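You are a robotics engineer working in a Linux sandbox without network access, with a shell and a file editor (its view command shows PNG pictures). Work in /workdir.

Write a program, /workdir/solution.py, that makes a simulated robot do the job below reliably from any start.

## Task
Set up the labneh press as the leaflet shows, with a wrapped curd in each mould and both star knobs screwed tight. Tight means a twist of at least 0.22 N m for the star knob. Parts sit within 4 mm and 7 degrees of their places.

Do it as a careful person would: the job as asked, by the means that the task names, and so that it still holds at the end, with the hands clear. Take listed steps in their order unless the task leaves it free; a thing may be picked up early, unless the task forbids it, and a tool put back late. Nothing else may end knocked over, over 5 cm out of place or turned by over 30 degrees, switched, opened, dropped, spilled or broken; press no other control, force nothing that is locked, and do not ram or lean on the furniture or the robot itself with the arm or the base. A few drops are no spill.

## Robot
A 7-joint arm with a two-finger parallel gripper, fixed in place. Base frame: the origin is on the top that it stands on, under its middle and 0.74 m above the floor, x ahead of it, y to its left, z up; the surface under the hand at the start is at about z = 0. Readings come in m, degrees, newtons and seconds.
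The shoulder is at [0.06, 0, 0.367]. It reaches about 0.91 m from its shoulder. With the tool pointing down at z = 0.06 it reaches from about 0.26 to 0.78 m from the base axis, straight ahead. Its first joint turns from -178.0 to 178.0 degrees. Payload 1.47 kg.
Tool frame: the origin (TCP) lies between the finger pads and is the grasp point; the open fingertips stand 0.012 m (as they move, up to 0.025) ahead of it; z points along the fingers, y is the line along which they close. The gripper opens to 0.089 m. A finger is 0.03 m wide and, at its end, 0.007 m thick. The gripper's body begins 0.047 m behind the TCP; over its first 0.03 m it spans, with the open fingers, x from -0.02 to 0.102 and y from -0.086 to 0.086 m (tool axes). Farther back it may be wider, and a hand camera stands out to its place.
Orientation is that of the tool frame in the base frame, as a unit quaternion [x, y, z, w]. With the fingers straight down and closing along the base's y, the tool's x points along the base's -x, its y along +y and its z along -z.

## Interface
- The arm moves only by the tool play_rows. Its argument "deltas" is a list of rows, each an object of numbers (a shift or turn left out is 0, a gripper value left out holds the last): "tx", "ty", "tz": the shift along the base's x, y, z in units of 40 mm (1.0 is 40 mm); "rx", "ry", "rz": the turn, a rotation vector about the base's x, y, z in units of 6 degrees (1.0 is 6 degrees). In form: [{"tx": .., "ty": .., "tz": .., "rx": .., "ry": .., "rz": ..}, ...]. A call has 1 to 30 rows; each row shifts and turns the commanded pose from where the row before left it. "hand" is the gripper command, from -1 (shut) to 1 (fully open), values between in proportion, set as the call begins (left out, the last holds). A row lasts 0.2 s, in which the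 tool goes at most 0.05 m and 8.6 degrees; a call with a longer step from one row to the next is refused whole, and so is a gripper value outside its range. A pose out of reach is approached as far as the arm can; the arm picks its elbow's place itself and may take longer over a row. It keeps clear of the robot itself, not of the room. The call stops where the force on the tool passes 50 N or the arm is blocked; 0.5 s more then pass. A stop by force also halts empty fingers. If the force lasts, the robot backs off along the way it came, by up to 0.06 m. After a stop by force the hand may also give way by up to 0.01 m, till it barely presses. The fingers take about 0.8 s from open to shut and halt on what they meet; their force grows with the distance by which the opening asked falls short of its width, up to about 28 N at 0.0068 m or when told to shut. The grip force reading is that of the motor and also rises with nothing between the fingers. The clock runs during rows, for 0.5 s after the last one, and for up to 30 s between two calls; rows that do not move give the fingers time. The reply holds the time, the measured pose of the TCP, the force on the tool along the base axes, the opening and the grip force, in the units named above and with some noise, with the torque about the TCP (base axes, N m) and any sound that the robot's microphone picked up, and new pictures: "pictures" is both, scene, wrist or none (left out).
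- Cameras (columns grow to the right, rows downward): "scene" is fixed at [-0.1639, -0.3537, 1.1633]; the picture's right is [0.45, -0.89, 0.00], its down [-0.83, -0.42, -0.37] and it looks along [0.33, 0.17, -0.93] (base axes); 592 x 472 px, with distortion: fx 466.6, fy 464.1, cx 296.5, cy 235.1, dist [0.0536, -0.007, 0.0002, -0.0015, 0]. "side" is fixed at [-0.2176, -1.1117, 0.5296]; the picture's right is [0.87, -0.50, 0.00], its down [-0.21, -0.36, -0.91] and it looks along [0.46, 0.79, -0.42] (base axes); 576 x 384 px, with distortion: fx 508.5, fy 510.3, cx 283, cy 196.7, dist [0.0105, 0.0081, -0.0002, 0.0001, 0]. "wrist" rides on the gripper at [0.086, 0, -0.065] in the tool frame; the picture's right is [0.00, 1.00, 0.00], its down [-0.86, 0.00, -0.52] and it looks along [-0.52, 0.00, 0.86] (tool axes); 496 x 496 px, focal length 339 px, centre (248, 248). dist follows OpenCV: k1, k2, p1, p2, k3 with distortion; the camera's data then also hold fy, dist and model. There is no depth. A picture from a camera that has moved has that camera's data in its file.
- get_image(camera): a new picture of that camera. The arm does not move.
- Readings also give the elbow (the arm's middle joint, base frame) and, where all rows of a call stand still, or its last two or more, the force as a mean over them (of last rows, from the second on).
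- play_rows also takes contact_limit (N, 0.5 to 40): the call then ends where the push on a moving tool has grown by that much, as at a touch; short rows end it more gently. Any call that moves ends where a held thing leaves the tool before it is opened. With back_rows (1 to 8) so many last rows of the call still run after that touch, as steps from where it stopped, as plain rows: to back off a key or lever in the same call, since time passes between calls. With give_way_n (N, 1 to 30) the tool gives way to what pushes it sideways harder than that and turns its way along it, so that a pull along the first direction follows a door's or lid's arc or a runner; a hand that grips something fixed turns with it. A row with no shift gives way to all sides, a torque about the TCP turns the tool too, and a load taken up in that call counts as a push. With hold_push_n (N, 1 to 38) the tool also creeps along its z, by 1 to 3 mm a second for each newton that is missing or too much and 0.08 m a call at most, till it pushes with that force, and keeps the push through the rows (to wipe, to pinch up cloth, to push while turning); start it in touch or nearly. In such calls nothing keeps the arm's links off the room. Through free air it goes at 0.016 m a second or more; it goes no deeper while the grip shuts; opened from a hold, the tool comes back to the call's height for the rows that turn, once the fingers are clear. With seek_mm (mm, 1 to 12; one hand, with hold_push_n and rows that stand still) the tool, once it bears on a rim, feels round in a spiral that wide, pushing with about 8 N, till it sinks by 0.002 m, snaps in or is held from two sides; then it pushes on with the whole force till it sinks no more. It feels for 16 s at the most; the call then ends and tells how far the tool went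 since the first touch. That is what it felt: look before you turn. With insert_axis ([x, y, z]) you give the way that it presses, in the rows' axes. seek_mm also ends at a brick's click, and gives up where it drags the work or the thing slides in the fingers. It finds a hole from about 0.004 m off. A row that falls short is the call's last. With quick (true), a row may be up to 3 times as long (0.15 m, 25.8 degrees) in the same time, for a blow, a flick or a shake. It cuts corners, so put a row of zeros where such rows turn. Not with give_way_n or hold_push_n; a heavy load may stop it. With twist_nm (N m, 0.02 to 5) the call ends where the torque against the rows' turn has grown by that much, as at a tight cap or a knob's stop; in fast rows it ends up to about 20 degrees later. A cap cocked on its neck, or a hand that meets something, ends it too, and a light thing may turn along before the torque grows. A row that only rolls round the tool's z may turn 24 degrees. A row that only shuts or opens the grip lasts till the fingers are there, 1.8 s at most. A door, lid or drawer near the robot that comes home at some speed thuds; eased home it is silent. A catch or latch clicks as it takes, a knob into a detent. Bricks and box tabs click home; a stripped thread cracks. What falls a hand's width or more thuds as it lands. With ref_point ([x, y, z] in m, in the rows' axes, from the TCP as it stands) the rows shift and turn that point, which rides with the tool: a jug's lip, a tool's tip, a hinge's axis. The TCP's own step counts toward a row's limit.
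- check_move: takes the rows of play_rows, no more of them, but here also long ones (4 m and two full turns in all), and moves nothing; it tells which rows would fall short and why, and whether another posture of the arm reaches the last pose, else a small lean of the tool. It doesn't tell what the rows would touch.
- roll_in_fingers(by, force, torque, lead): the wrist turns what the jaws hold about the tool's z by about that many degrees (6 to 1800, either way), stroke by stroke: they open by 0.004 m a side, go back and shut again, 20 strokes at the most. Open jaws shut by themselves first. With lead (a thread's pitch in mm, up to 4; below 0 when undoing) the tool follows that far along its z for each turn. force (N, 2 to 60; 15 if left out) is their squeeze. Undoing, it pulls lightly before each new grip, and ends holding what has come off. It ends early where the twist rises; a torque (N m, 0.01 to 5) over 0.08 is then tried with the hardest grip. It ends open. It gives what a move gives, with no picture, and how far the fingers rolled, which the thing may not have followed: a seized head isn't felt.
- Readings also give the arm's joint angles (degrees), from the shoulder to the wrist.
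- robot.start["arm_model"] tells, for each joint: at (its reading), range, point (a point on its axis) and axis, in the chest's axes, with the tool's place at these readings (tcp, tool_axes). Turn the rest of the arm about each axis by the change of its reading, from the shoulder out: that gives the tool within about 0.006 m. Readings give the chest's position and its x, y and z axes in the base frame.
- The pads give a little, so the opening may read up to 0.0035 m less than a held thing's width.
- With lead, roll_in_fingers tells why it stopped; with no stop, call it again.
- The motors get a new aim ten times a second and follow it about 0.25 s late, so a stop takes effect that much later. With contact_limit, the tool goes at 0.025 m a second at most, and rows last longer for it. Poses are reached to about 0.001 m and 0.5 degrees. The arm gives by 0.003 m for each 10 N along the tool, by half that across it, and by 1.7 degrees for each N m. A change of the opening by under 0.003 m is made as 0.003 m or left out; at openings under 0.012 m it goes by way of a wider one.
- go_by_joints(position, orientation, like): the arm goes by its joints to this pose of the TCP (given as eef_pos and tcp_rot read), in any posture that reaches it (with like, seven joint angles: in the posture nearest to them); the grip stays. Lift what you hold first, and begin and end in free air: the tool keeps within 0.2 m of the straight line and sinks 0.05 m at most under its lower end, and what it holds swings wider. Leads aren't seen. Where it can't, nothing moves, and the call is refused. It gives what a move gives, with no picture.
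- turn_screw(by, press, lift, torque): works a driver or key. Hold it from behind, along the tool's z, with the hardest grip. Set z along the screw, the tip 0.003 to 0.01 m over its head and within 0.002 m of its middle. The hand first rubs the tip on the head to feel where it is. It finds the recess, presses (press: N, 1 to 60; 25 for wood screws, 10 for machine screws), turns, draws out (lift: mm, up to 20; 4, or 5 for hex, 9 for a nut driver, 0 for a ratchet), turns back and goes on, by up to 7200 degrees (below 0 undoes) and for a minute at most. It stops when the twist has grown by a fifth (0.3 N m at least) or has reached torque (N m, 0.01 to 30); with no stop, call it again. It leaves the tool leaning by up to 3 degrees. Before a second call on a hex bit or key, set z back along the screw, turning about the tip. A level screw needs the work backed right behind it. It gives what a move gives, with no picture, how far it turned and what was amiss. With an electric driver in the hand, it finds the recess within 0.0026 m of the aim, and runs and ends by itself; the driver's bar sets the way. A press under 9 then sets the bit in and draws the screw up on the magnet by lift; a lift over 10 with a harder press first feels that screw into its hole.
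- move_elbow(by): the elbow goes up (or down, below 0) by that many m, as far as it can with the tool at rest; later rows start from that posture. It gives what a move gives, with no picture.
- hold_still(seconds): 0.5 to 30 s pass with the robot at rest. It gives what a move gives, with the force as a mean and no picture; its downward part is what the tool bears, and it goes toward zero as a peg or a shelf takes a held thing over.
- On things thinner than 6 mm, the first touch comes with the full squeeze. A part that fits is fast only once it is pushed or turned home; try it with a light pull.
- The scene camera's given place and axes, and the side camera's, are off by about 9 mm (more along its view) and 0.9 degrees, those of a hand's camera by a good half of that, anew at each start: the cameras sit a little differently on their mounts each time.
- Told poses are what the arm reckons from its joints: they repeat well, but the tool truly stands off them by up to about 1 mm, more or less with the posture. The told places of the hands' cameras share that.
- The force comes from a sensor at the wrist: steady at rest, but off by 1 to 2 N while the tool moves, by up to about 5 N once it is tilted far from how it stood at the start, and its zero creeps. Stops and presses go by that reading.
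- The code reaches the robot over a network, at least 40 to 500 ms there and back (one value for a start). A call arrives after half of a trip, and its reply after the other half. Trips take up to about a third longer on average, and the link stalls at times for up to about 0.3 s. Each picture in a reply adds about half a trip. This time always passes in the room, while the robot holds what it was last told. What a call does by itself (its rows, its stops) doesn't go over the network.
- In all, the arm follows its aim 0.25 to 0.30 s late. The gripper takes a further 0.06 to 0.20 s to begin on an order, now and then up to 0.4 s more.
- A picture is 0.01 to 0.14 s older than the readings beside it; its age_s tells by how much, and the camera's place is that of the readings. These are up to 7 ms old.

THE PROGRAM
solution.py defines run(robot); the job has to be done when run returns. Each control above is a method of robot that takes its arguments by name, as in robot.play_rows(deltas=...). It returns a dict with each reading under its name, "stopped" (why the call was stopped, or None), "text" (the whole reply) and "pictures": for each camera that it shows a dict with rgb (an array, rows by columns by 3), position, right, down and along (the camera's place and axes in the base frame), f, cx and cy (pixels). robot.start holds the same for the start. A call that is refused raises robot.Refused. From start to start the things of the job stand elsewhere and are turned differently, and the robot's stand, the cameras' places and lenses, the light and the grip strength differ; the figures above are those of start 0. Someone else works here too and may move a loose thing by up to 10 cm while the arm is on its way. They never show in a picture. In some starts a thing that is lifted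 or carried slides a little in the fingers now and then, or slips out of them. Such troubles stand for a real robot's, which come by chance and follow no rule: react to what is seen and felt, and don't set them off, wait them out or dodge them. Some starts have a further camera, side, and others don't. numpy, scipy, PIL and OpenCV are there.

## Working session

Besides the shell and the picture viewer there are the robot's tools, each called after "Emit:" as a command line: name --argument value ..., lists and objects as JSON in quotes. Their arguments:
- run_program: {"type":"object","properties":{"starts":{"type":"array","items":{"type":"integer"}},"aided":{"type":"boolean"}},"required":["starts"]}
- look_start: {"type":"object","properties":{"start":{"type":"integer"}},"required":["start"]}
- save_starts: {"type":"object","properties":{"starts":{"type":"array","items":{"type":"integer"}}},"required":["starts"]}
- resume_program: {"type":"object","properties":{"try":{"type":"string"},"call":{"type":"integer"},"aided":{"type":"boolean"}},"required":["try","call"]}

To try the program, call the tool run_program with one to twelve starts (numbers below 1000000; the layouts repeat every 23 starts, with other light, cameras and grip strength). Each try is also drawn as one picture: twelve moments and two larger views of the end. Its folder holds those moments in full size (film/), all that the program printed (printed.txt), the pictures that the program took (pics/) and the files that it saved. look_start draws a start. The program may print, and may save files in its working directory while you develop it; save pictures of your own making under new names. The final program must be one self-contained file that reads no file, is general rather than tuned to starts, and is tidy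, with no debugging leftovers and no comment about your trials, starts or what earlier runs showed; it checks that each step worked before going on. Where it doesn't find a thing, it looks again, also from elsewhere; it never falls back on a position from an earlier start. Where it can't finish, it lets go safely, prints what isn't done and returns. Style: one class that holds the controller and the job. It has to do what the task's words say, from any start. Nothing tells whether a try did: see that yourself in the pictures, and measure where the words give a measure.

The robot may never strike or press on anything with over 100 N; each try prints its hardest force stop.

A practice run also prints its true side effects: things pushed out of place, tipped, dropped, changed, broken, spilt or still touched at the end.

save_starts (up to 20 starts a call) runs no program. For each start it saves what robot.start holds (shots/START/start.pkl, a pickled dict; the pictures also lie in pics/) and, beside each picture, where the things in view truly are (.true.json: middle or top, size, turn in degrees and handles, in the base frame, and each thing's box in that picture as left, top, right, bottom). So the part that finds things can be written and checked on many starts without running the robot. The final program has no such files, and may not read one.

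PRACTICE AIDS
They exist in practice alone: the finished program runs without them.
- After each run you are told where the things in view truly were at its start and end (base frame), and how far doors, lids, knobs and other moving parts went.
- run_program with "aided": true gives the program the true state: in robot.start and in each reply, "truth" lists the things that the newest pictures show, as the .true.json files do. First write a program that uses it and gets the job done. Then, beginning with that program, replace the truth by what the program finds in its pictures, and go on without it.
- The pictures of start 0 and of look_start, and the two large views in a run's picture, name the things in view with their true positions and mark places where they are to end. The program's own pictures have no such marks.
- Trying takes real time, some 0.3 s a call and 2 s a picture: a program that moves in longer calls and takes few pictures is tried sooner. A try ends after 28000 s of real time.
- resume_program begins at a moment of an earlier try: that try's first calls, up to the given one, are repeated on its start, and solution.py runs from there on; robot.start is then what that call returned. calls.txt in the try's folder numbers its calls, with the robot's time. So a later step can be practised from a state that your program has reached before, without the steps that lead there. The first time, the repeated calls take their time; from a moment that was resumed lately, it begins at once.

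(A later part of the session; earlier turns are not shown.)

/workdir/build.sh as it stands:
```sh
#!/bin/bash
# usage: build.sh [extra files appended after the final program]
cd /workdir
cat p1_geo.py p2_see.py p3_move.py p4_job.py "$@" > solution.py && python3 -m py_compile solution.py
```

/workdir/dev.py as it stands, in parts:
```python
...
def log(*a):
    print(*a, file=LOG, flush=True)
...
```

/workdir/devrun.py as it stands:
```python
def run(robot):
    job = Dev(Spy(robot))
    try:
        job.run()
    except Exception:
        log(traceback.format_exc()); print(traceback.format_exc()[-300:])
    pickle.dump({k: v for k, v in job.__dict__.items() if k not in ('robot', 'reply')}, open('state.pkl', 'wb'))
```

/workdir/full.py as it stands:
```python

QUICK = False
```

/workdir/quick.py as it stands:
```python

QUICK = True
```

Emit:
run_program --starts '[0,1,2,3]' --aided true

```text
start 0: the program ran to its end; ended at 344 s after 177 calls; force stops 0; side effects: press curd0 is still touched; picture: runs/015_start0/film.png
truly, at the start (base frame, m): press base middle [0.124, -0.417, 0.072], turned -26.0 degrees; whey tray middle [0.382, 0.026, 0.01], turned 95.0 degrees; press bar middle [0.3, 0.07, 0.009], turned -90.0 degrees; cheese mould middle [0.192, 0.231, 0.028], turned 39.0 degrees; wrapped curd middle [0.196, -0.626, 0.02], turned 66.0 degrees; wooden plunger middle [0.183, -0.192, 0.017], turned 58.0 degrees; thrust collar middle [0.416, -0.339, 0.005], turned 146.0 degrees; cheese mould middle [0.21, 0.003, 0.028], turned -119.0 degrees; wrapped curd middle [0.313, -0.303, 0.02], turned -175.0 degrees; wooden plunger middle [0.396, 0.181, 0.017], turned 67.0 degrees; thrust collar middle [0.415, -0.398, 0.005],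 turned -118.0 degrees; star knob middle [0.06, -0.574, 0.011], turned 77.0 degrees; star knob middle [0.437, -0.689, 0.011], turned -144.0 degrees; press leaflet middle [0.572, 0.153, 0.133], turned -92.0 degrees
truly, at the end (base frame, m): press base middle [0.124, -0.417, 0.072], turned -26.0 degrees; whey tray middle [0.124, -0.417, 0.034], turned 154.0 degrees; press bar middle [0.3, 0.07, 0.009], turned -90.0 degrees; cheese mould middle [0.157, -0.434, 0.056], turned -62.0 degrees; wrapped curd middle [0.226, -0.264, 0.098], turned 82.0 degrees; wooden plunger middle [0.183, -0.192, 0.017], turned 58.0 degrees; thrust collar middle [0.416, -0.339, 0.005], turned 146.0 degrees; cheese mould middle [0.09, -0.401, 0.056], turned 49.0 degrees; wrapped curd middle [0.158, -0.436, 0.053], turned 159.0 degrees; wooden plunger middle [0.396, 0.181, 0.017], turned 67.0 degrees; thrust collar middle [0.415, -0.398, 0.005], turned -118.0 degrees; star knob middle [0.06, -0.574, 0.011], turned 77.0 degrees; star knob middle [0.437, -0.689, 0.011], turned -144.0 degrees; slate board middle [0.35, -0.515, 0.004], turned -90.0 degrees
le "solution.py", line 913, in set_down
    self.check_hold(self.look())
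    ~~~~~~~~~~~~~~~^^^^^^^^^^^^^
  File "solution.py", line 853, in check_hold
    raise Trouble(f"the {thing.kind} has shifted or slipped from the fingers")
<run_path>.Trouble: the curd has shifted or slipped from the fingers

start 1: the program ran to its end; ended at 58 s after 29 calls; force stops 0; side effects: none; picture: runs/015_start1/film.png
truly, at the start (base frame, m): press base middle [0.187, -0.199, 0.072], turned -96.0 degrees; whey tray middle [0.214, 0.09, 0.01], turned -93.0 degrees; press bar middle [0.302, 0.269, 0.009], turned -91.0 degrees; cheese mould middle [0.201, 0.423, 0.028], turned -165.0 degrees; wrapped curd middle [0.336, -0.022, 0.02], turned -67.0 degrees; wooden plunger middle [0.309, 0.079, 0.017], turned -163.0 degrees; thrust collar middle [0.3, -0.178, 0.005], turned 166.0 degrees; cheese mould middle [0.401, 0.145, 0.028], turned -26.0 degrees; wrapped curd middle [0.333, -0.44, 0.026], turned -129.0 degrees; wooden plunger middle [0.454, -0.004, 0.017], turned -169.0 degrees; thrust collar middle [0.389, -0.132, 0.005], turned -56.0 degrees; star knob middle [0.22, -0.552, 0.011], turned 32.0 degrees; star knob middle [0.091, -0.461, 0.011], turned -10.0 degrees; press leaflet middle [0.565, 0.362, 0.133], turned -92.0 degrees
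truly, at the end (base frame, m): press base middle [0.187, -0.199, 0.072], turned -96.0 degrees; whey tray middle [0.214, 0.09, 0.01], turned -93.0 degrees; press bar middle [0.302, 0.269, 0.009], turned -91.0 degrees; cheese mould middle [0.201, 0.423, 0.028], turned -165.0 degrees; wrapped curd middle [0.336, -0.022, 0.02], turned -67.0 degrees; wooden plunger middle [0.309, 0.079, 0.017], turned -163.0 degrees; thrust collar middle [0.3, -0.178, 0.005], turned 166.0 degrees; cheese mould middle [0.401, 0.145, 0.028], turned -26.0 degrees; wrapped curd middle [0.333, -0.44, 0.026], turned -129.0 degrees; wooden plunger middle [0.454, -0.004, 0.017], turned -169.0 degrees; thrust collar middle [0.389, -0.132, 0.005], turned -56.0 degrees; star knob middle [0.22, -0.552, 0.011], turned 32.0 degrees; star knob middle [0.091, -0.461, 0.011], turned -10.0 degrees; press leaflet middle [0.565, 0.362, 0.133], turned -92.0 degrees
    self.assemble()
    ~~~~~~~~~~~~~^^
  File "solution.py", line 1052, in assemble
    self.survey()
    ~~~~~~~~~~~^^
  File "solution.py", line 702, in survey
    raise Trouble("the press base or the leaflet is not to be seen")
<run_path>.Trouble: the press base or the leaflet is not to be seen

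start 2: the program ran to its end; ended at 579 s after 324 calls; force stops 0; side effects: none; picture: runs/015_start2/film.png
truly, at the start (base frame, m): press base middle [0.126, -0.252, 0.072], turned -43.0 degrees; whey tray middle [0.444, -0.229, 0.01], turned 172.0 degrees; press bar middle [0.35, 0.325, 0.009], turned 64.0 degrees; cheese mould middle [0.157, 0.265, 0.028], turned -116.0 degrees; wrapped curd middle [0.289, -0.533, 0.02], turned -95.0 degrees; wooden plunger middle [0.317, -0.013, 0.017], turned 165.0 degrees; thrust collar middle [0.182, -0.456, 0.005], turned -60.0 degrees; cheese mould middle [0.411, -0.081, 0.028], turned -36.0 degrees; wrapped curd middle [0.433, -0.514, 0.02], turned -179.0 degrees; wooden plunger middle [0.401, 0.102, 0.017], turned -55.0 degrees; thrust collar middle [0.425, -0.401, 0.005], turned -83.0 degrees; star knob middle [0.435, -0.62, 0.011], turned -114.0 degrees; star knob middle [0.256, -0.455, 0.011], turned -152.0 degrees; slate board middle [0.35, -0.415, 0.004], turned -90.0 degrees
truly, at the end (base frame, m): press base middle [0.126, -0.252, 0.072], turned -43.0 degrees; whey tray middle [0.126, -0.253, 0.034], turned 137.0 degrees; press bar middle [0.35, 0.325, 0.009], turned 64.0 degrees; cheese mould middle [0.099, -0.226, 0.056], turned 76.0 degrees; wrapped curd middle [0.099, -0.228, 0.088], turned -107.0 degrees; wooden plunger middle [0.317, -0.013, 0.017], turned 165.0 degrees; thrust collar middle [0.182, -0.456, 0.005], turned -60.0 degrees; cheese mould middle [0.153, -0.279, 0.056], turned -109.0 degrees; wrapped curd middle [0.152, -0.28, 0.053], turned 167.0 degrees; wooden plunger middle [0.401, 0.102, 0.017], turned -55.0 degrees; thrust collar middle [0.425, -0.401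, 0.005], turned -83.0 degrees; star knob middle [0.435, -0.62, 0.011], turned -114.0 degrees; star knob middle [0.256, -0.455, 0.011], turned -152.0 degrees; press leaflet middle [0.559, 0.27, 0.133], turned -91.0 degrees
   ~~~~~~~~~~~~~~~^^^^^^^
  File "solution.py", line 1003, in recover
    self.search(thing.kind, thing.pose[:3, 3])
    ~~~~~~~~~~~^^^^^^^^^^^^^^^^^^^^^^^^^^^^^^^
  File "solution.py", line 756, in search
    raise Trouble(f"a {kind} is not to be seen")
<run_path>.Trouble: a curd is not to be seen

start 3: the program ran to its end; ended at 457 s after 257 calls; force stops 0; side effects: none; picture: runs/015_start3/film.png
truly, at the start (base frame, m): press base middle [0.231, 0.098, 0.072], turned -68.0 degrees; whey tray middle [0.509, 0.025, 0.01], turned -56.0 degrees; press bar middle [0.618, 0.433, 0.009], turned 38.0 degrees; cheese mould middle [0.756, 0.311, 0.028], turned -26.0 degrees; wrapped curd middle [0.419, -0.282, 0.02], turned -102.0 degrees; wooden plunger middle [0.584, 0.216, 0.017], turned -45.0 degrees; thrust collar middle [0.412, -0.18, 0.005], turned -128.0 degrees; cheese mould middle [0.477, 0.23, 0.028], turned 115.0 degrees; wrapped curd middle [0.242, -0.236, 0.025], turned 47.0 degrees; wooden plunger middle [0.702, 0.179, 0.017], turned -56.0 degrees; thrust collar middle [0.357, -0.249, 0.005], turned -72.0 degrees; star knob middle [0.45, -0.104, 0.011], turned 26.0 degrees; star knob middle [0.007, -0.194, 0.011], turned -91.0 degrees
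truly, at the end (base frame, m): press base middle [0.231, 0.098, 0.072], turned -68.0 degrees; whey tray middle [0.231, 0.098, 0.034], turned 112.0 degrees; press bar middle [0.618, 0.433, 0.009], turned 38.0 degrees; cheese mould middle [0.218, 0.133, 0.056], turned -4.0 degrees; wrapped curd middle [0.419, -0.282, 0.02], turned -102.0 degrees; wooden plunger middle [0.584, 0.216, 0.017], turned -45.0 degrees; thrust collar middle [0.412, -0.18, 0.005], turned -128.0 degrees; cheese mould middle [0.4, 0.213, 0.028], turned 114.0 degrees; wrapped curd middle [0.242, -0.236, 0.025], turned 47.0 degrees; wooden plunger middle [0.702, 0.179, 0.017], turned -56.0 degrees; thrust collar middle [0.357, -0.249, 0.005], turned -72.0 degrees; star knob middle [0.45, -0.104, 0.011], turned 26.0 degrees; star knob middle [0.007, -0.194, 0.011], turned -91.0 degrees; slate board middle [0.213, -0.178, 0.004], turned -126.0 degrees
^^^^^^^^^^^^^^^^^^^^^^^^^^^
  File "solution.py", line 1129, in install
    return super().install(*a)
           ~~~~~~~~~~~~~~~^^^^
  File "solution.py", line 989, in install
    raise Trouble(f"the {kind} could not be put in its place")
<run_path>.Trouble: the mould could not be put in its place
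```

```bash
cd /workdir
cat > sum.sh <<'EOF'
#!/bin/bash
# compact summary of a run's log
grep -v '^  #\|^view\|^found\|aim error\|^host\|^Traceback\|^  File\|^    \S\|^     ' $1/log.txt | sed -E 's/\[ ?-?0\.[0-9]+ +-?0?\.[0-9]* +-?0\.[0-9]* *\] yaw [-0-9.]+ //; s/true tilt ([0-9]+) yaw [-0-9.]*/T\1/; s/tilt 0.0 //; s/ +/ /g; s/\[ /[/g; s/ \]/]/g; s/ change//; s/==== install/\n==/' | tr '\n' '|' | sed 's/|==/\n==/g' | cut -c1-${2:-1200}; echo
EOF
chmod +x sum.sh; for s in 0 2 3; do echo START $s; ./sum.sh runs/015_start$s 1500; done
```

```text
START 0
mount [-2.2364 -3.0898 -7.3647] [-0.3096 -0.6631 0.2303]|
== tray state 54|hover tray q 0.63 err [0.1 -0.2 -0.2] T0|held tray tilt 1.3 q 0.38 err [0.5 -0.6 -0.] T0| bias [-0.62 0. -0.93] [-0. -1.26 -0.]|held tray tilt 1.0 q 0.53 err [1.9 -1. -1.1] T1| slide [0.38 0. -0.01] [-0. 1.08 -0.]| host [0.08 0.09 0.04]| contact True [1.22 -0.69 -0.94]|placed tray q 0.56 err [0.8 -1.3 -0.2] T0| placed [-0.03 -0.77 0.]|
== mould state 74|hover mould q 0.98 err [0.7 -0. 0.] T0|held mould tilt 0.2 q 0.86 err [-0.1 0.2 -0.] T0| bias [0. 0. 0.34] [0. -0.22 -0.]|held mould tilt 0.1 q 0.88 err [1. 0.4 0.5] T0| slide [-0.06 0. 0.08] [0. 0.02 0.]| host [-0.24 0.13 -0.38]| contact True [0.13 -0.15 0.94]|placed mould q 0.79 err [0.4 -0.5 -0.3] T0| placed [-0.25 0.07 0.]|
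== mould state 95|hover mould q 0.76 err [0.7 0.2 0.] T0|held mould tilt 0.3 q 0.75 err [0.9 0.2 -0.2] T0| bias [-0.23 0. 0.3] [0. 0.44 -0.]|held mould tilt 0.3 q 0.81 err [0.6 -0. 0.5] T0| slide [0.17 0. -0.15] [-0. -0.07 0.]|hover mould q 0.96 err [0.2 -0.1 0.] T0|held mould tilt 0.2 q 0.83 err [0.1 0.3 0.2] T0| bias [-0.14 0. -0.07] [-0. -0.12 0.]|held mould tilt 0.3 q 0.81 err [0.7 0.3 0.1] T0| slide [-0.07 0. 0.06] [0. 0.01 -0.]| host [-0.24 -0.21 0.35]| contact True [-0.72 0.27 -0.2]|placed mould q 0.88 err [0.4 -1. 0.] T0| placed [-0.8 -0.22 0.]|
== curd state 134|hover curd q 0.68 err [1.1 -0.4 -0.] T0|held curd tilt 2.4 q 0.46 err [-0.7 1.6 -2.3] T0| bias [-3.52 -0. 3.22] [-0. -2.39 -0.]|held curd tilt 1.5 q 0.46 err [0.2 -0.7 0.4] T0| slide [-0.75 0. 0.28] [-0. -1.75 -0.]| host [0.18 -0.38 0.13]| contact False [0.4 0.01 0.8]|placed curd q 0.55 err [2. 1. -1.2] T0| placed [2.38 -0.13 0.]|
== curd state 151|hover curd q 0.73 err [0.9 -1. 0.] T0|held curd tilt 2.8 q 0.47 err [0.6 2.1 -2.4] T0| bias [-3.45 -0. 3.32] [0. -2.85 0.]|held curd tilt 3.4 q 0.60 err [1.4 -9.6 -10.9] T1| slide [10.01 -0. 11.59] [0. 3.44 -0.]|held curd tilt 10.5 q 0.52 err [6.1 -15.5 -22.6] T4| slide [12.58 0. 11.41] [0. 10.67 -0.]|held curd tilt 0.1 q 0.34 err [10.9 -16.1 -40.6] T14| slide [11.62 -0. 12.14] [0. 0.06 0.]|held curd tilt 8.9 q 0.41 err [27.3 -13.2 -53.9] T14| slide [8.83 -0. 11.01] [0. -9.23 -0.]|TROUBLE the curd does not go into its place| truth [([0.073, -0.394, 0.164], 14), ([0.158, -0.436, 0.053], 0)] tool [0.0798 -0.3974 0.1912]|held curd tilt 0.2 q 0.09 err [19.2 -32. -48.7] T5| slide [0.11 0. -0.34] [0. 0.22 0.]|<run_path>.Trouble: the curd does not go into its place||During handling of the above exception, another exception occurred:||<run_path>.Trouble: the curd has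 shifted or slipped from the fingers||

START 2
mount [-0.4424 1.2594 0.3951] [0.0212 0.4979 0.3186]|
== tray state 40|hover tray q 0.53 err [0.6 -1.1 -0.2] T0|held tray tilt 1.0 q 0.59 err [0.5 -0.4 -0.2] T0| bias [-0.33 -0. -0.07] [-0. -0.95 -0.]|held tray tilt 0.3 q 0.67 err [0.3 -0.2 0.] T0| slide [0.08 -0. 0.4] [-0. 0.2 -0.]| host [0.29 0.12 0.02]| contact True [0.21 -0.08 0.08]|placed tray q 0.55 err [0.8 -0.4 -0.2] T0| placed [0.3 -0.16 -0.]|
== mould state 58|hover mould q 0.87 err [-0.4 0.2 0.] T0|held mould tilt 0.2 q 0.93 err [0.1 -0.2 0.6] T0| bias [0.44 -0. -0.57] [-0. 0.11 0.]|held mould tilt 0.4 q 0.90 err [-0.3 0.8 0.1] T1| slide [0.04 -0. -0.05] [-0. 0.03 -0.]| host [-0.48 -0.12 -0.52]| contact True [-0.49 0.32 0.7]|placed mould q 0.60 err [-0.4 0.6 -0.5] T0| placed [-0.61 0.6 0.]|
== mould state 77|hover mould q 0.00 err [71.7 -1.5 0.] T0|TROUBLE the mould is not where it was| truth [([0.072, 0.271, 0.028], 0), ([0.153, -0.278, 0.056], 0)] tool [0.1558 0.2652 0.1112]|hover mould q 0.94 err [-0.5 -0.1 0.] T0|held mould tilt 0.1 q 0.93 err [0.4 0.3 0.9] T0| bias [0.37 0. -0.75] [0. -0. 0.]|held mould tilt 0.3 q 0.86 err [-0.8 0.8 0.5] T0| slide [-0.05 0. -0.18] [0. -0.16 0.]| host [-0.67 0.08 0.92]| contact True [-0.01 0.17 -0.52]|placed mould q 0.79 err [-0.6 0. 0.4] T0| placed [-0.33 0.11 0.]|
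== curd state 112|hover curd q 0.67 err [-0.1 -0.4 -0.] T0|held curd tilt 3.4 q 0.41 err [-1. 1.9 -1.7] T0| bias [-2.97 0. 2.54] [0. -3.23 -0.]|held curd tilt 1.4 q 0.44 err [-0.3 0.6 0.6] T1| slide [-0.77 0. 0.42] [-0. -1.3 -0.]| host [0.39 -0.95 0.27]| contact False [-0.14 0.34 -0.27]|placed curd q 0.54 err [2.2 1.4 -1.2] T0| placed [1.12 -0.24 -0.]|
== curd state 129|hover curd q 0.72 err [-0.3 -0.5 -0.] T0|held curd tilt 2.6 q 0.46 err [-1.1 1.4 -1.9] T0| bias [-2.82 0. 2.56] [0. -2.59 0.]|held curd tilt 11.6 q 0.59 err [1.8 -5.5 -12.2] T0| slide [10.29 -0. 13.36] [0. 11.46 -0.]|held curd tilt 15.8 q 0.34 err [2.8 -11.2 -24.1] T11| slide [16.72 -0. 7.47] [-0. 15.5 0.]|held curd tilt 6.7 q 0.40 err [-0.3 1.6 -13.8] T27| slide [-9.3 0. -9.32] [-0. 7.12 0.]|held curd tilt 1.8 q 0.34 err [-0.6 1.5 -13.5] T34| slide [1.8 0. -1.16] [-0. 1.56 -0.]| host [0.44 -0.58 0.2]| contact False [-0.7 -0.47 -0.29]|placed curd q 0.32 err [-5.6 4.3 -35.4] T26| placed [-5.49 3.9 0.]|TROUBLE the curd does not sit in its place| truth [([0.099, -0.228, 0.088], 26), ([0.152, -0.28, 0.053], 0)] tool [0.104 -0.2468 0.1692]|TROUBLE the curd is out of reach| truth [([0.099, -0.228, 0.088], 26), ([0.152, -0.28, 0.053], 0)] tool [0.1179 0.3248 0.3298]|<run_path>.Trouble: the curd is out of reach||During handling of the above exception, another exception occurred:||<run_path>.Trouble: a curd is not to be seen||

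START 3
mount [0.1264 7.0399 -5.6209] [0.0686 0.457 0.4627]|
== tray state 38|hover tray q 0.55 err [1. -0.4 -0.2] T0|TROUBLE the fingers met something at the tray| truth [([0.439, 0.07, 0.01], 0)] tool [0.4762 0.0016 0.0453]|hover tray q 0.56 err [1.1 0. -0.2] T0|held tray tilt 1.4 q 0.52 err [0.5 -0.2 -0.1] T0| bias [-0.52 0. -0.07] [0. -1.34 0.]|held tray tilt 0.4 q 0.60 err [0.5 0.5 0.] T1| slide [0.33 -0. 0.45] [0. 0.51 -0.]| host [0.41 0.17 0.03]| contact True [0.28 -0.09 6.67]| contact True [0.08 0.01 6.47]| seek [-0.02 -0.29 -0.73]|placed tray q 0.61 err [0.2 0.3 -0.2] T0| placed [-0.53 0.16 -0.]|
== mould state 76|hover mould q 0.98 err [-0.8 -0.6 0.] T0|held mould tilt 0.9 q 0.85 err [-0.5 -0.6 0.3] T0| bias [0.63 0. 0.04] [0. 0.9 0.]|held mould tilt 0.9 q 0.97 err [-1.1 0.3 0.5] T0| slide [0.22 -0. -0.45] [-0. -0.65 0.]|hover mould q 0.91 err [-0.5 -0.6 0.] T0|held mould tilt 0.1 q 0.92 err [-0.1 -0.2 1.1] T0| bias [-0.06 0. -0.89] [-0. -0.07 0.]|held mould q 0.94 err [0.6 -0.3 -0.3] T0| slide [0.02 0. -0.14] [-0. -0.06 0.]| host [0.34 -0.19 -0.42]| contact True [0.35 -0.34 0.39]|placed mould q 0.61 err [-0.5 -1.1 -0.4] T0| placed [-0.35 -0.6 0.]|
== mould state 113|hover mould q 0.93 err [0.2 -0.8 0.] T0|held mould tilt 0.3 q 0.84 err [0.2 -0.5 1.] T0| bias [0.4 0. -1.02] [0. 0.27 -0.]|TROUBLE the place for the mould is out of reach| truth [([0.218, 0.133, 0.056], 0), ([0.476, 0.229, 0.078], 0)] tool [0.4766 0.2292 0.1016]|held mould tilt 0.2 q 0.84 err [-0.6 -0.3 -0.6] T0| slide [0.05 0. -0.05] [0. 0.01 -0.]|hover mould q 0.91 err [-0.3 -0.8 0.] T0|held mould q 0.99 err [0.2 -0.1 0.9] T0| bias [0.16 -0. -0.74] [-0. -0.03 0.]|TROUBLE the place for the mould is out of reach| truth [([0.218, 0.133, 0.056], 0), ([0.441, 0.238, 0.077], 1)] tool [0.4415 0.2377 0.1011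]|held mould tilt 0.5 q 0.99 err [-0.2 -0.1 0.] T0| slide [0.02 -0. -0.01] [-0. 0. -0.]|hover mould q 0.89 err [0.1 -1. 0.] T0|held mould tilt 0.2 q 0.76 err [-0.1 -0. 0.5] T0| bias [0.04 0. -0.19] [-0. -0.12 -0.]|TROUBLE the place for the mould is out of reach| truth [([0.218, 0.133, 0.056], 0), ([0.442, 0.239, 0.077], 1)] tool [0.4416 0.2386 0.1016]|held mould tilt 0.5 q 0.77 err [-0.4 0.2 0.9] T0| slide [0.07 0. -0.02] [0. 0.05 0.]|hover mould q 0.87 err [-0.5 -1. 0.] T0|held mould tilt 0.1 q 0.90 err [-0.6 0. 0.8] T0| bias [0.1 0. -0.83] [0. 0.04 -0.]|TROUBLE the place for the mould is out of reach| truth [([0.218, 0.133, 0.056], 0), ([0.4, 0.212, 0.077], 1)] tool [0.399 0.2112 0.1013]|held mould tilt 0.1 q 0.90 err [0.5 0.1 -0.6] T0| slide [0.06 0. 0.02] [-0. 0.06 -0.]|hover mould q 0.92 err [0.2 -0.5 0.] T0|held mould tilt 0.3 q 0.93 err [0.1 -1. 1.] T0| 
```

```bash
cd /workdir && ls && wc -l p*.py dev.py devrun.py quick.py full.py && cat build.sh
```

```text
__pycache__
ba.py
base.py
build.sh
dev.py
devrun.py
exp.py
fit0.py
fit0_told.py
full.py
geo.py
he19.npy
kin.py
lay.py
mkstate.py
mont.py
mount19.npy
p1_geo.py
p2_see.py
p3_move.py
p4_job.py
pics
quick.py
runs
shots
solution.py
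start0
state.py
sum.sh
t_see.py
tl.py
truth.py
  250 p1_geo.py
  312 p2_see.py
  126 p3_move.py
  389 p4_job.py
   59 dev.py
    7 devrun.py
    2 quick.py
    2 full.py
 1147 total
#!/bin/bash
# usage: build.sh [extra files appended after the final program]
cd /workdir
cat p1_geo.py p2_see.py p3_move.py p4_job.py "$@" > solution.py && python3 -m py_compile solution.py
```

```bash
cd /workdir && cat p1_geo.py
```

```text
"""Sets up the labneh press in the leaflet's order: tray, moulds, curds, plungers, bar, collars, star knobs.

Things are found in the wrist camera's pictures by colour and measured by fitting their known
outlines to the edges there. Poses are 4 x 4 matrices in the base frame, in metres and degrees;
a thing's own frame has its origin in the middle of its underside.
"""
from functools import lru_cache
from itertools import cycle, islice, product
from types import SimpleNamespace

import cv2
import numpy as np
from scipy.ndimage import map_coordinates
from scipy.spatial import ConvexHull
from scipy.spatial.transform import Rotation


def frame(place=(0, 0, 0), turn=(0, 0, 0)):
    """The pose with this origin and this rotation vector."""
    pose = np.eye(4)
    pose[:3, :3] = Rotation.from_rotvec(np.array(turn, float), degrees=True).as_matrix()
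    pose[:3, 3] = place
    return pose


def shifted(pose, shift):
    return frame(shift) @ pose


def apply(pose, points):
    return np.asarray(points) @ pose[:3, :3].T + pose[:3, 3]


def turn_between(first, second):
    return Rotation.from_matrix(second[:3, :3] @ first[:3, :3].T).as_rotvec(degrees=True)


def distance(first, second):
    return np.linalg.norm(first[:3, 3] - second[:3, 3])


def yaw_of(pose):
    return np.degrees(np.arctan2(pose[1, 0] - pose[0, 1], pose[0, 0] + pose[1, 1]))


def tilt_of(pose):
    return np.degrees(np.arccos(np.clip(pose[2, 2], -1, 1)))


def wrap(angle, period=360):
    return (angle + period / 2) % period - period / 2


def ring(radius, z, x=0.0, y=0.0, count=40):
    angles = np.arange(count) * 2 * np.pi / count
    return np.c_[x + radius * np.cos(angles), y + radius * np.sin(angles), np.full(count, z)]


def oblong(length, width, z, corner=0.0003):
    points = ring(corner, z, count=16) @ frame(turn=(0, 0, 11.25))[:3, :3].T
    points[:, :2] += np.sign(points[:, :2]) * [length / 2 - corner, width / 2 - corner]
    return points


def block(xs, ys, zs):
    return np.array(list(product(xs, ys, zs)), float)


def solid(*layers):
    """The convex body round these points: its corners and its faces (normal, offset)."""
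    corners = np.concatenate(layers)
    faces = ConvexHull(corners).equations
    return SimpleNamespace(corners=corners, faces=faces[np.unique(faces.round(5), axis=0, return_index=True)[1]])


def rounded(radius, low, high, bevel, x=0.0, y=0.0, count=40):
    """A cylinder with bevelled edges."""
    layers = ((radius - bevel, low), (radius, low + bevel), (radius, high - bevel), (radius - bevel, high))
    return solid(*(ring(r, z, x, y, count) for r, z in layers))


def skin(body, step):
    """Points about a step apart all over a convex body."""
    low, high = body.corners.min(0), body.corners.max(0)
    points = block(*(np.linspace(a, b, int((b - a) / step) + 2) for a, b in zip(low, high)))
    for _ in range(3):
        beyond = points @ body.faces[:, :3].T + body.faces[:, 3]
        depth = beyond.max(1)
        points = points - body.faces[beyond.argmax(1), :3] * np.maximum(depth, 0)[:, None]
    return points[depth > -0.5 * step]


def shape(colours, solids, rims=(), period=None, hollow=False):
    """A kind of thing. Rims are sharp edges seen from above; period is the turn that leaves it the same."""
    corners = np.concatenate([body.corners for body in solids])
    return SimpleNamespace(colours=colours, solids=solids, rims=rims, period=period, hollow=hollow, corners=corners,
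                           height=corners[:, 2].max(), radius=np.hypot(*corners[:, :2].T).max(),
                           skin=np.concatenate([skin(body, 0.008 + np.ptp(corners) / 50) for body in solids]))


HIDDEN, WOOD, DARK, LIGHT, TAN, RED = range(6)

SLAB_TOP = 0.024
ROD_X, ROD_TOP = 0.1, 0.145
SEAT_X, TRAY_WALL_Y, FLOOR = 0.037, 0.041, 0.004
BAR_Z, COLLAR_Z, KNOB_Z, KNOB_ON_Z = 0.106, 0.124, 0.134, 0.142

SHAPES = {
    "base": shape((LIGHT,), [
        solid(oblong(0.247, 0.127, 0, 0.002), oblong(0.25, 0.13, 0.0015, 0.003),
              oblong(0.25, 0.13, SLAB_TOP - 0.0015, 0.003), oblong(0.247, 0.127, SLAB_TOP, 0.002)),
        *(rounded(0.004, SLAB_TOP, ROD_TOP, 0.001, x, count=16) for x in (-ROD_X, ROD_X))], period=180),
    "tray": shape((LIGHT, DARK), [solid(oblong(0.156, 0.081, 0, 0.007), oblong(0.16, 0.085, 0.003, 0.009),
                                        oblong(0.16, 0.085, 0.0195, 0.009))],
                  [oblong(0.1564, 0.0814, 0.0192, 0.007), *(ring(0.0302, 0.007, x) for x in (-SEAT_X, SEAT_X))],
                  period=180, hollow=True),
    "mould": shape((LIGHT, DARK), [rounded(0.029, 0, 0.056, 0.0002)], [ring(0.027, 0.056)], hollow=True),
    "curd": shape((LIGHT,), [rounded(0.0242, 0, 0.04, 0.0025)]),
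    "plunger": shape((TAN,), [rounded(0.025, 0, 0.008, 0.0007), rounded(0.01, 0.0075, 0.034, 0.0006, count=24)]),
    "bar": shape((TAN,), [solid(block((-0.12, 0.12), (-0.015, 0.015), (0, 0.018)))],
                 [ring(0.0047, 0.018, x, count=20) for x in (-ROD_X, ROD_X)], period=180),
    "collar": shape((RED,), [rounded(0.011, 0, 0.01, 0.0003)], [ring(0.0045, 0.01, count=24)]),
    "knob": shape((DARK,), [rounded(0.0162, 0.008, 0.022, 0.0002), rounded(0.009, 0, 0.009, 0.0002, count=16),
                            *(rounded(0.0055, 0.008, 0.021, 0.0008, x, y, 16) for x, y, _ in ring(0.014, 0, count=6))],
                  [ring(0.0064, 0.022, count=24), ring(0.0041, 0.022, count=24)], period=60),
    "slate": shape((DARK,), [solid(oblong(0.15, 0.085, 0, 0.002), oblong(0.15, 0.085, 0.008, 0.002))], period=180),
    "leaflet": shape((LIGHT, DARK), [solid(block((-0.21, 0.21), (-0.0965, 0.0965), (0,)),
                                           block((-0.21, 0.21), (0.05,), (0.265,)))], period=360),
}
COUNTS = dict(base=1, leaflet=1, tray=1, bar=1, slate=1, mould=2, curd=2, plunger=2, collar=2, knob=2)

STAND = [solid(block((-0.13, 0.14), (-0.125, 0.225), (0.068, 0.1))), rounded(0.105, 0, 0.07, 0.001, count=16),
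         rounded(0.06, 0.1, 0.43, 0.001, 0.06, count=16)]
CAMERA = frame((0.086, 0, -0.0645), (0, -31.1, 0)) @ frame(turn=(0, 0, 90))
DOWN = frame(turn=(180, 0, 0))
OPEN = 0.089


def tip_lead(gap):
    """How far the fingertips, which swing on links, stand ahead of the TCP at this opening."""
    return np.sqrt(0.055 ** 2 - (gap / 2 - 0.009) ** 2) - 0.0295


@lru_cache(maxsize=None)
def hand_model(gap_mm):
    """The fingers as bodies, and points all over the hand with the room each needs, in the tool frame."""
    half, tip = gap_mm / 2000, tip_lead(gap_mm / 1000)
    width = (-0.015, 0.015)
    pieces = [block(width, (half, half + 0.0072), (tip - 0.018, tip)),
              block(width, (half, half + 0.011), (tip - 0.04, tip - 0.018)),
              np.r_[block((-0.017, 0.017), (half, half + 0.016), (tip - 0.04, tip - 0.052)),
                    block((-0.018, 0.018), (half / 2, 0.06 + 0.58 * half), (-0.06, -0.1))]]
    fingers = [solid(piece * [1, side, 1]) for piece in pieces for side in (1, -1)]
    parts = [(skin(finger, 0.007), 0.0) for finger in fingers]
    parts += [(skin(solid(block((-0.02, 0.102), (-0.024, 0.024), (-0.047, -0.095))), 0.011), 0.004),
              (skin(rounded(0.043, -0.29, -0.077, 0.001, count=12), 0.016), 0.008)]
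    return SimpleNamespace(fingers=fingers, points=np.concatenate([points for points, _ in parts]),
                           room=np.concatenate([np.full(len(points), room) for points, room in parts]))



SHOULDER = np.array([0.06, 0, 0.367])
ROOM = 0.015


def from_polar(key):
    """The tool's pose for: radius and bearing from the first joint, height, spin, sideways and inward lean."""
    radius, bearing, z, spin, side, inward = key
    return (frame((SHOULDER[0], 0, 0), (0, 0, bearing)) @ frame((radius, 0, z), (side, inward, 0))
            @ frame(turn=(0, 0, spin)) @ DOWN)


def to_polar(pose):
    x, y, z = pose[:3, 3]
    bearing = np.degrees(np.arctan2(y, x - SHOULDER[0]))
    local = frame(turn=(0, 0, -bearing)) @ pose @ DOWN
    hinge = np.cross((0, 0, 1), local[:3, 2])
    lean = hinge * tilt_of(local) / (np.linalg.norm(hinge) + 1e-12)
    return np.array([np.hypot(x - SHOULDER[0], y), bearing, z, yaw_of(frame(turn=-lean) @ local), *lean[:2]])


def line(start, end, step, turn_step=6.0):
    """Poses along the straight way from one pose to another, without the first."""
    turn = turn_between(start, end)
    count = int(max(distance(start, end) / step, np.linalg.norm(turn) / turn_step)) + 1
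    return [frame(start[:3, 3] + (end - start)[:3, 3] * share, turn * share) @ shifted(start, -start[:3, 3])
            for share in np.arange(1, count + 1) / count]


def arc(first, second, step=0.035, turn_step=7.0):
    """Poses along the way round the first joint from one polar key to another, without the first."""
    change = second - first
    length = np.linalg.norm([change[0], change[2], np.radians(change[1]) * max(first[0], second[0])])
    turn = max(abs(change[1] + change[3]), abs(change[1]), abs(change[3])) + np.hypot(*change[4:])
    count = int(max(length / step, turn / turn_step)) + 1
    return [from_polar(first + change * share) for share in np.arange(1, count + 1) / count]


def wrist_of(tool):
    """Where the sixth joint lies, offset from the tool's axis toward the shoulder."""
    place = apply(tool, (0, 0, -0.247))
    inward = SHOULDER - place
    inward -= tool[:3, 2] * (inward @ tool[:3, 2])
    return place + 0.076 * inward / np.linalg.norm(inward)


def handling(width, opening, tip, yaws, rise, play, spot=(0, 0), drop=0.0):
    """How a kind of part is handled.

    It is taken where it is width wide, by fingers that come with this opening, at one of these yaws,
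    with their tips this high on it and at this spot from its middle. It clears its seat when it is
    rise above it, counts as seated within play of it, and is let go drop above it.
    """
    return SimpleNamespace(width=width, opening=opening, tip=tip, yaws=yaws, rise=rise, play=play, spot=spot, drop=drop)


ALL_ROUND = range(0, 360, 15)
PARTS = {
    "tray": handling(0.003, 0.016, 0.007, (0, 180), 0.012, 0.0025, spot=(0, TRAY_WALL_Y)),
    "mould": handling(0.058, 0.078, 0.03, ALL_ROUND, 0.018, 0.0015),
    "curd": handling(0.0485, 0.068, 0.024, ALL_ROUND, 0.052, 0.004, drop=0.03),
    "plunger": handling(0.02, 0.044, 0.016, ALL_ROUND, 0.012, 0.004),
    "bar": handling(0.03, 0.05, 0.003, (0, 180), ROD_TOP - BAR_Z, 0.004, spot=(0.02, 0)),
    "collar": handling(0.022, 0.04, 0.002, ALL_ROUND, ROD_TOP - COLLAR_Z, 0.003),
    "knob": handling(0.0355, 0.056, 0.006, range(0, 360, 60), ROD_TOP - KNOB_ON_Z, 0.0015),
}
CURD_SQUEEZE = 0.008
PITCH = 0.00125
TWIST = 0.34

SURVEY = ([(0.485, bearing, 0.4, 0, 0, -36) for bearing in (80, 35, -10, -55, -100)]
          + [(0.33, bearing, 0.33, 0, 0, -10) for bearing in (-90, -35, 10, 60)])
ELBOW_UP = (0, -38, 0, 158, 0, 60, 0)
WRIST_OVER = ((95, -45, -68, 145, 135, -65, -125), (-95, -45, 68, 145, -135, -65, 125))


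class Trouble(Exception):
    """A step did not go as it should."""


class LabnehPress:
    """The controller and the job."""

    def __init__(self, robot):
        self.robot = robot
        self.mount = CAMERA.copy()
        self.wood_tone = np.array([0.26, 0.23, 4.5])
        self.things, self.room, self.held = [], [], None
        self.read(robot.start)
```

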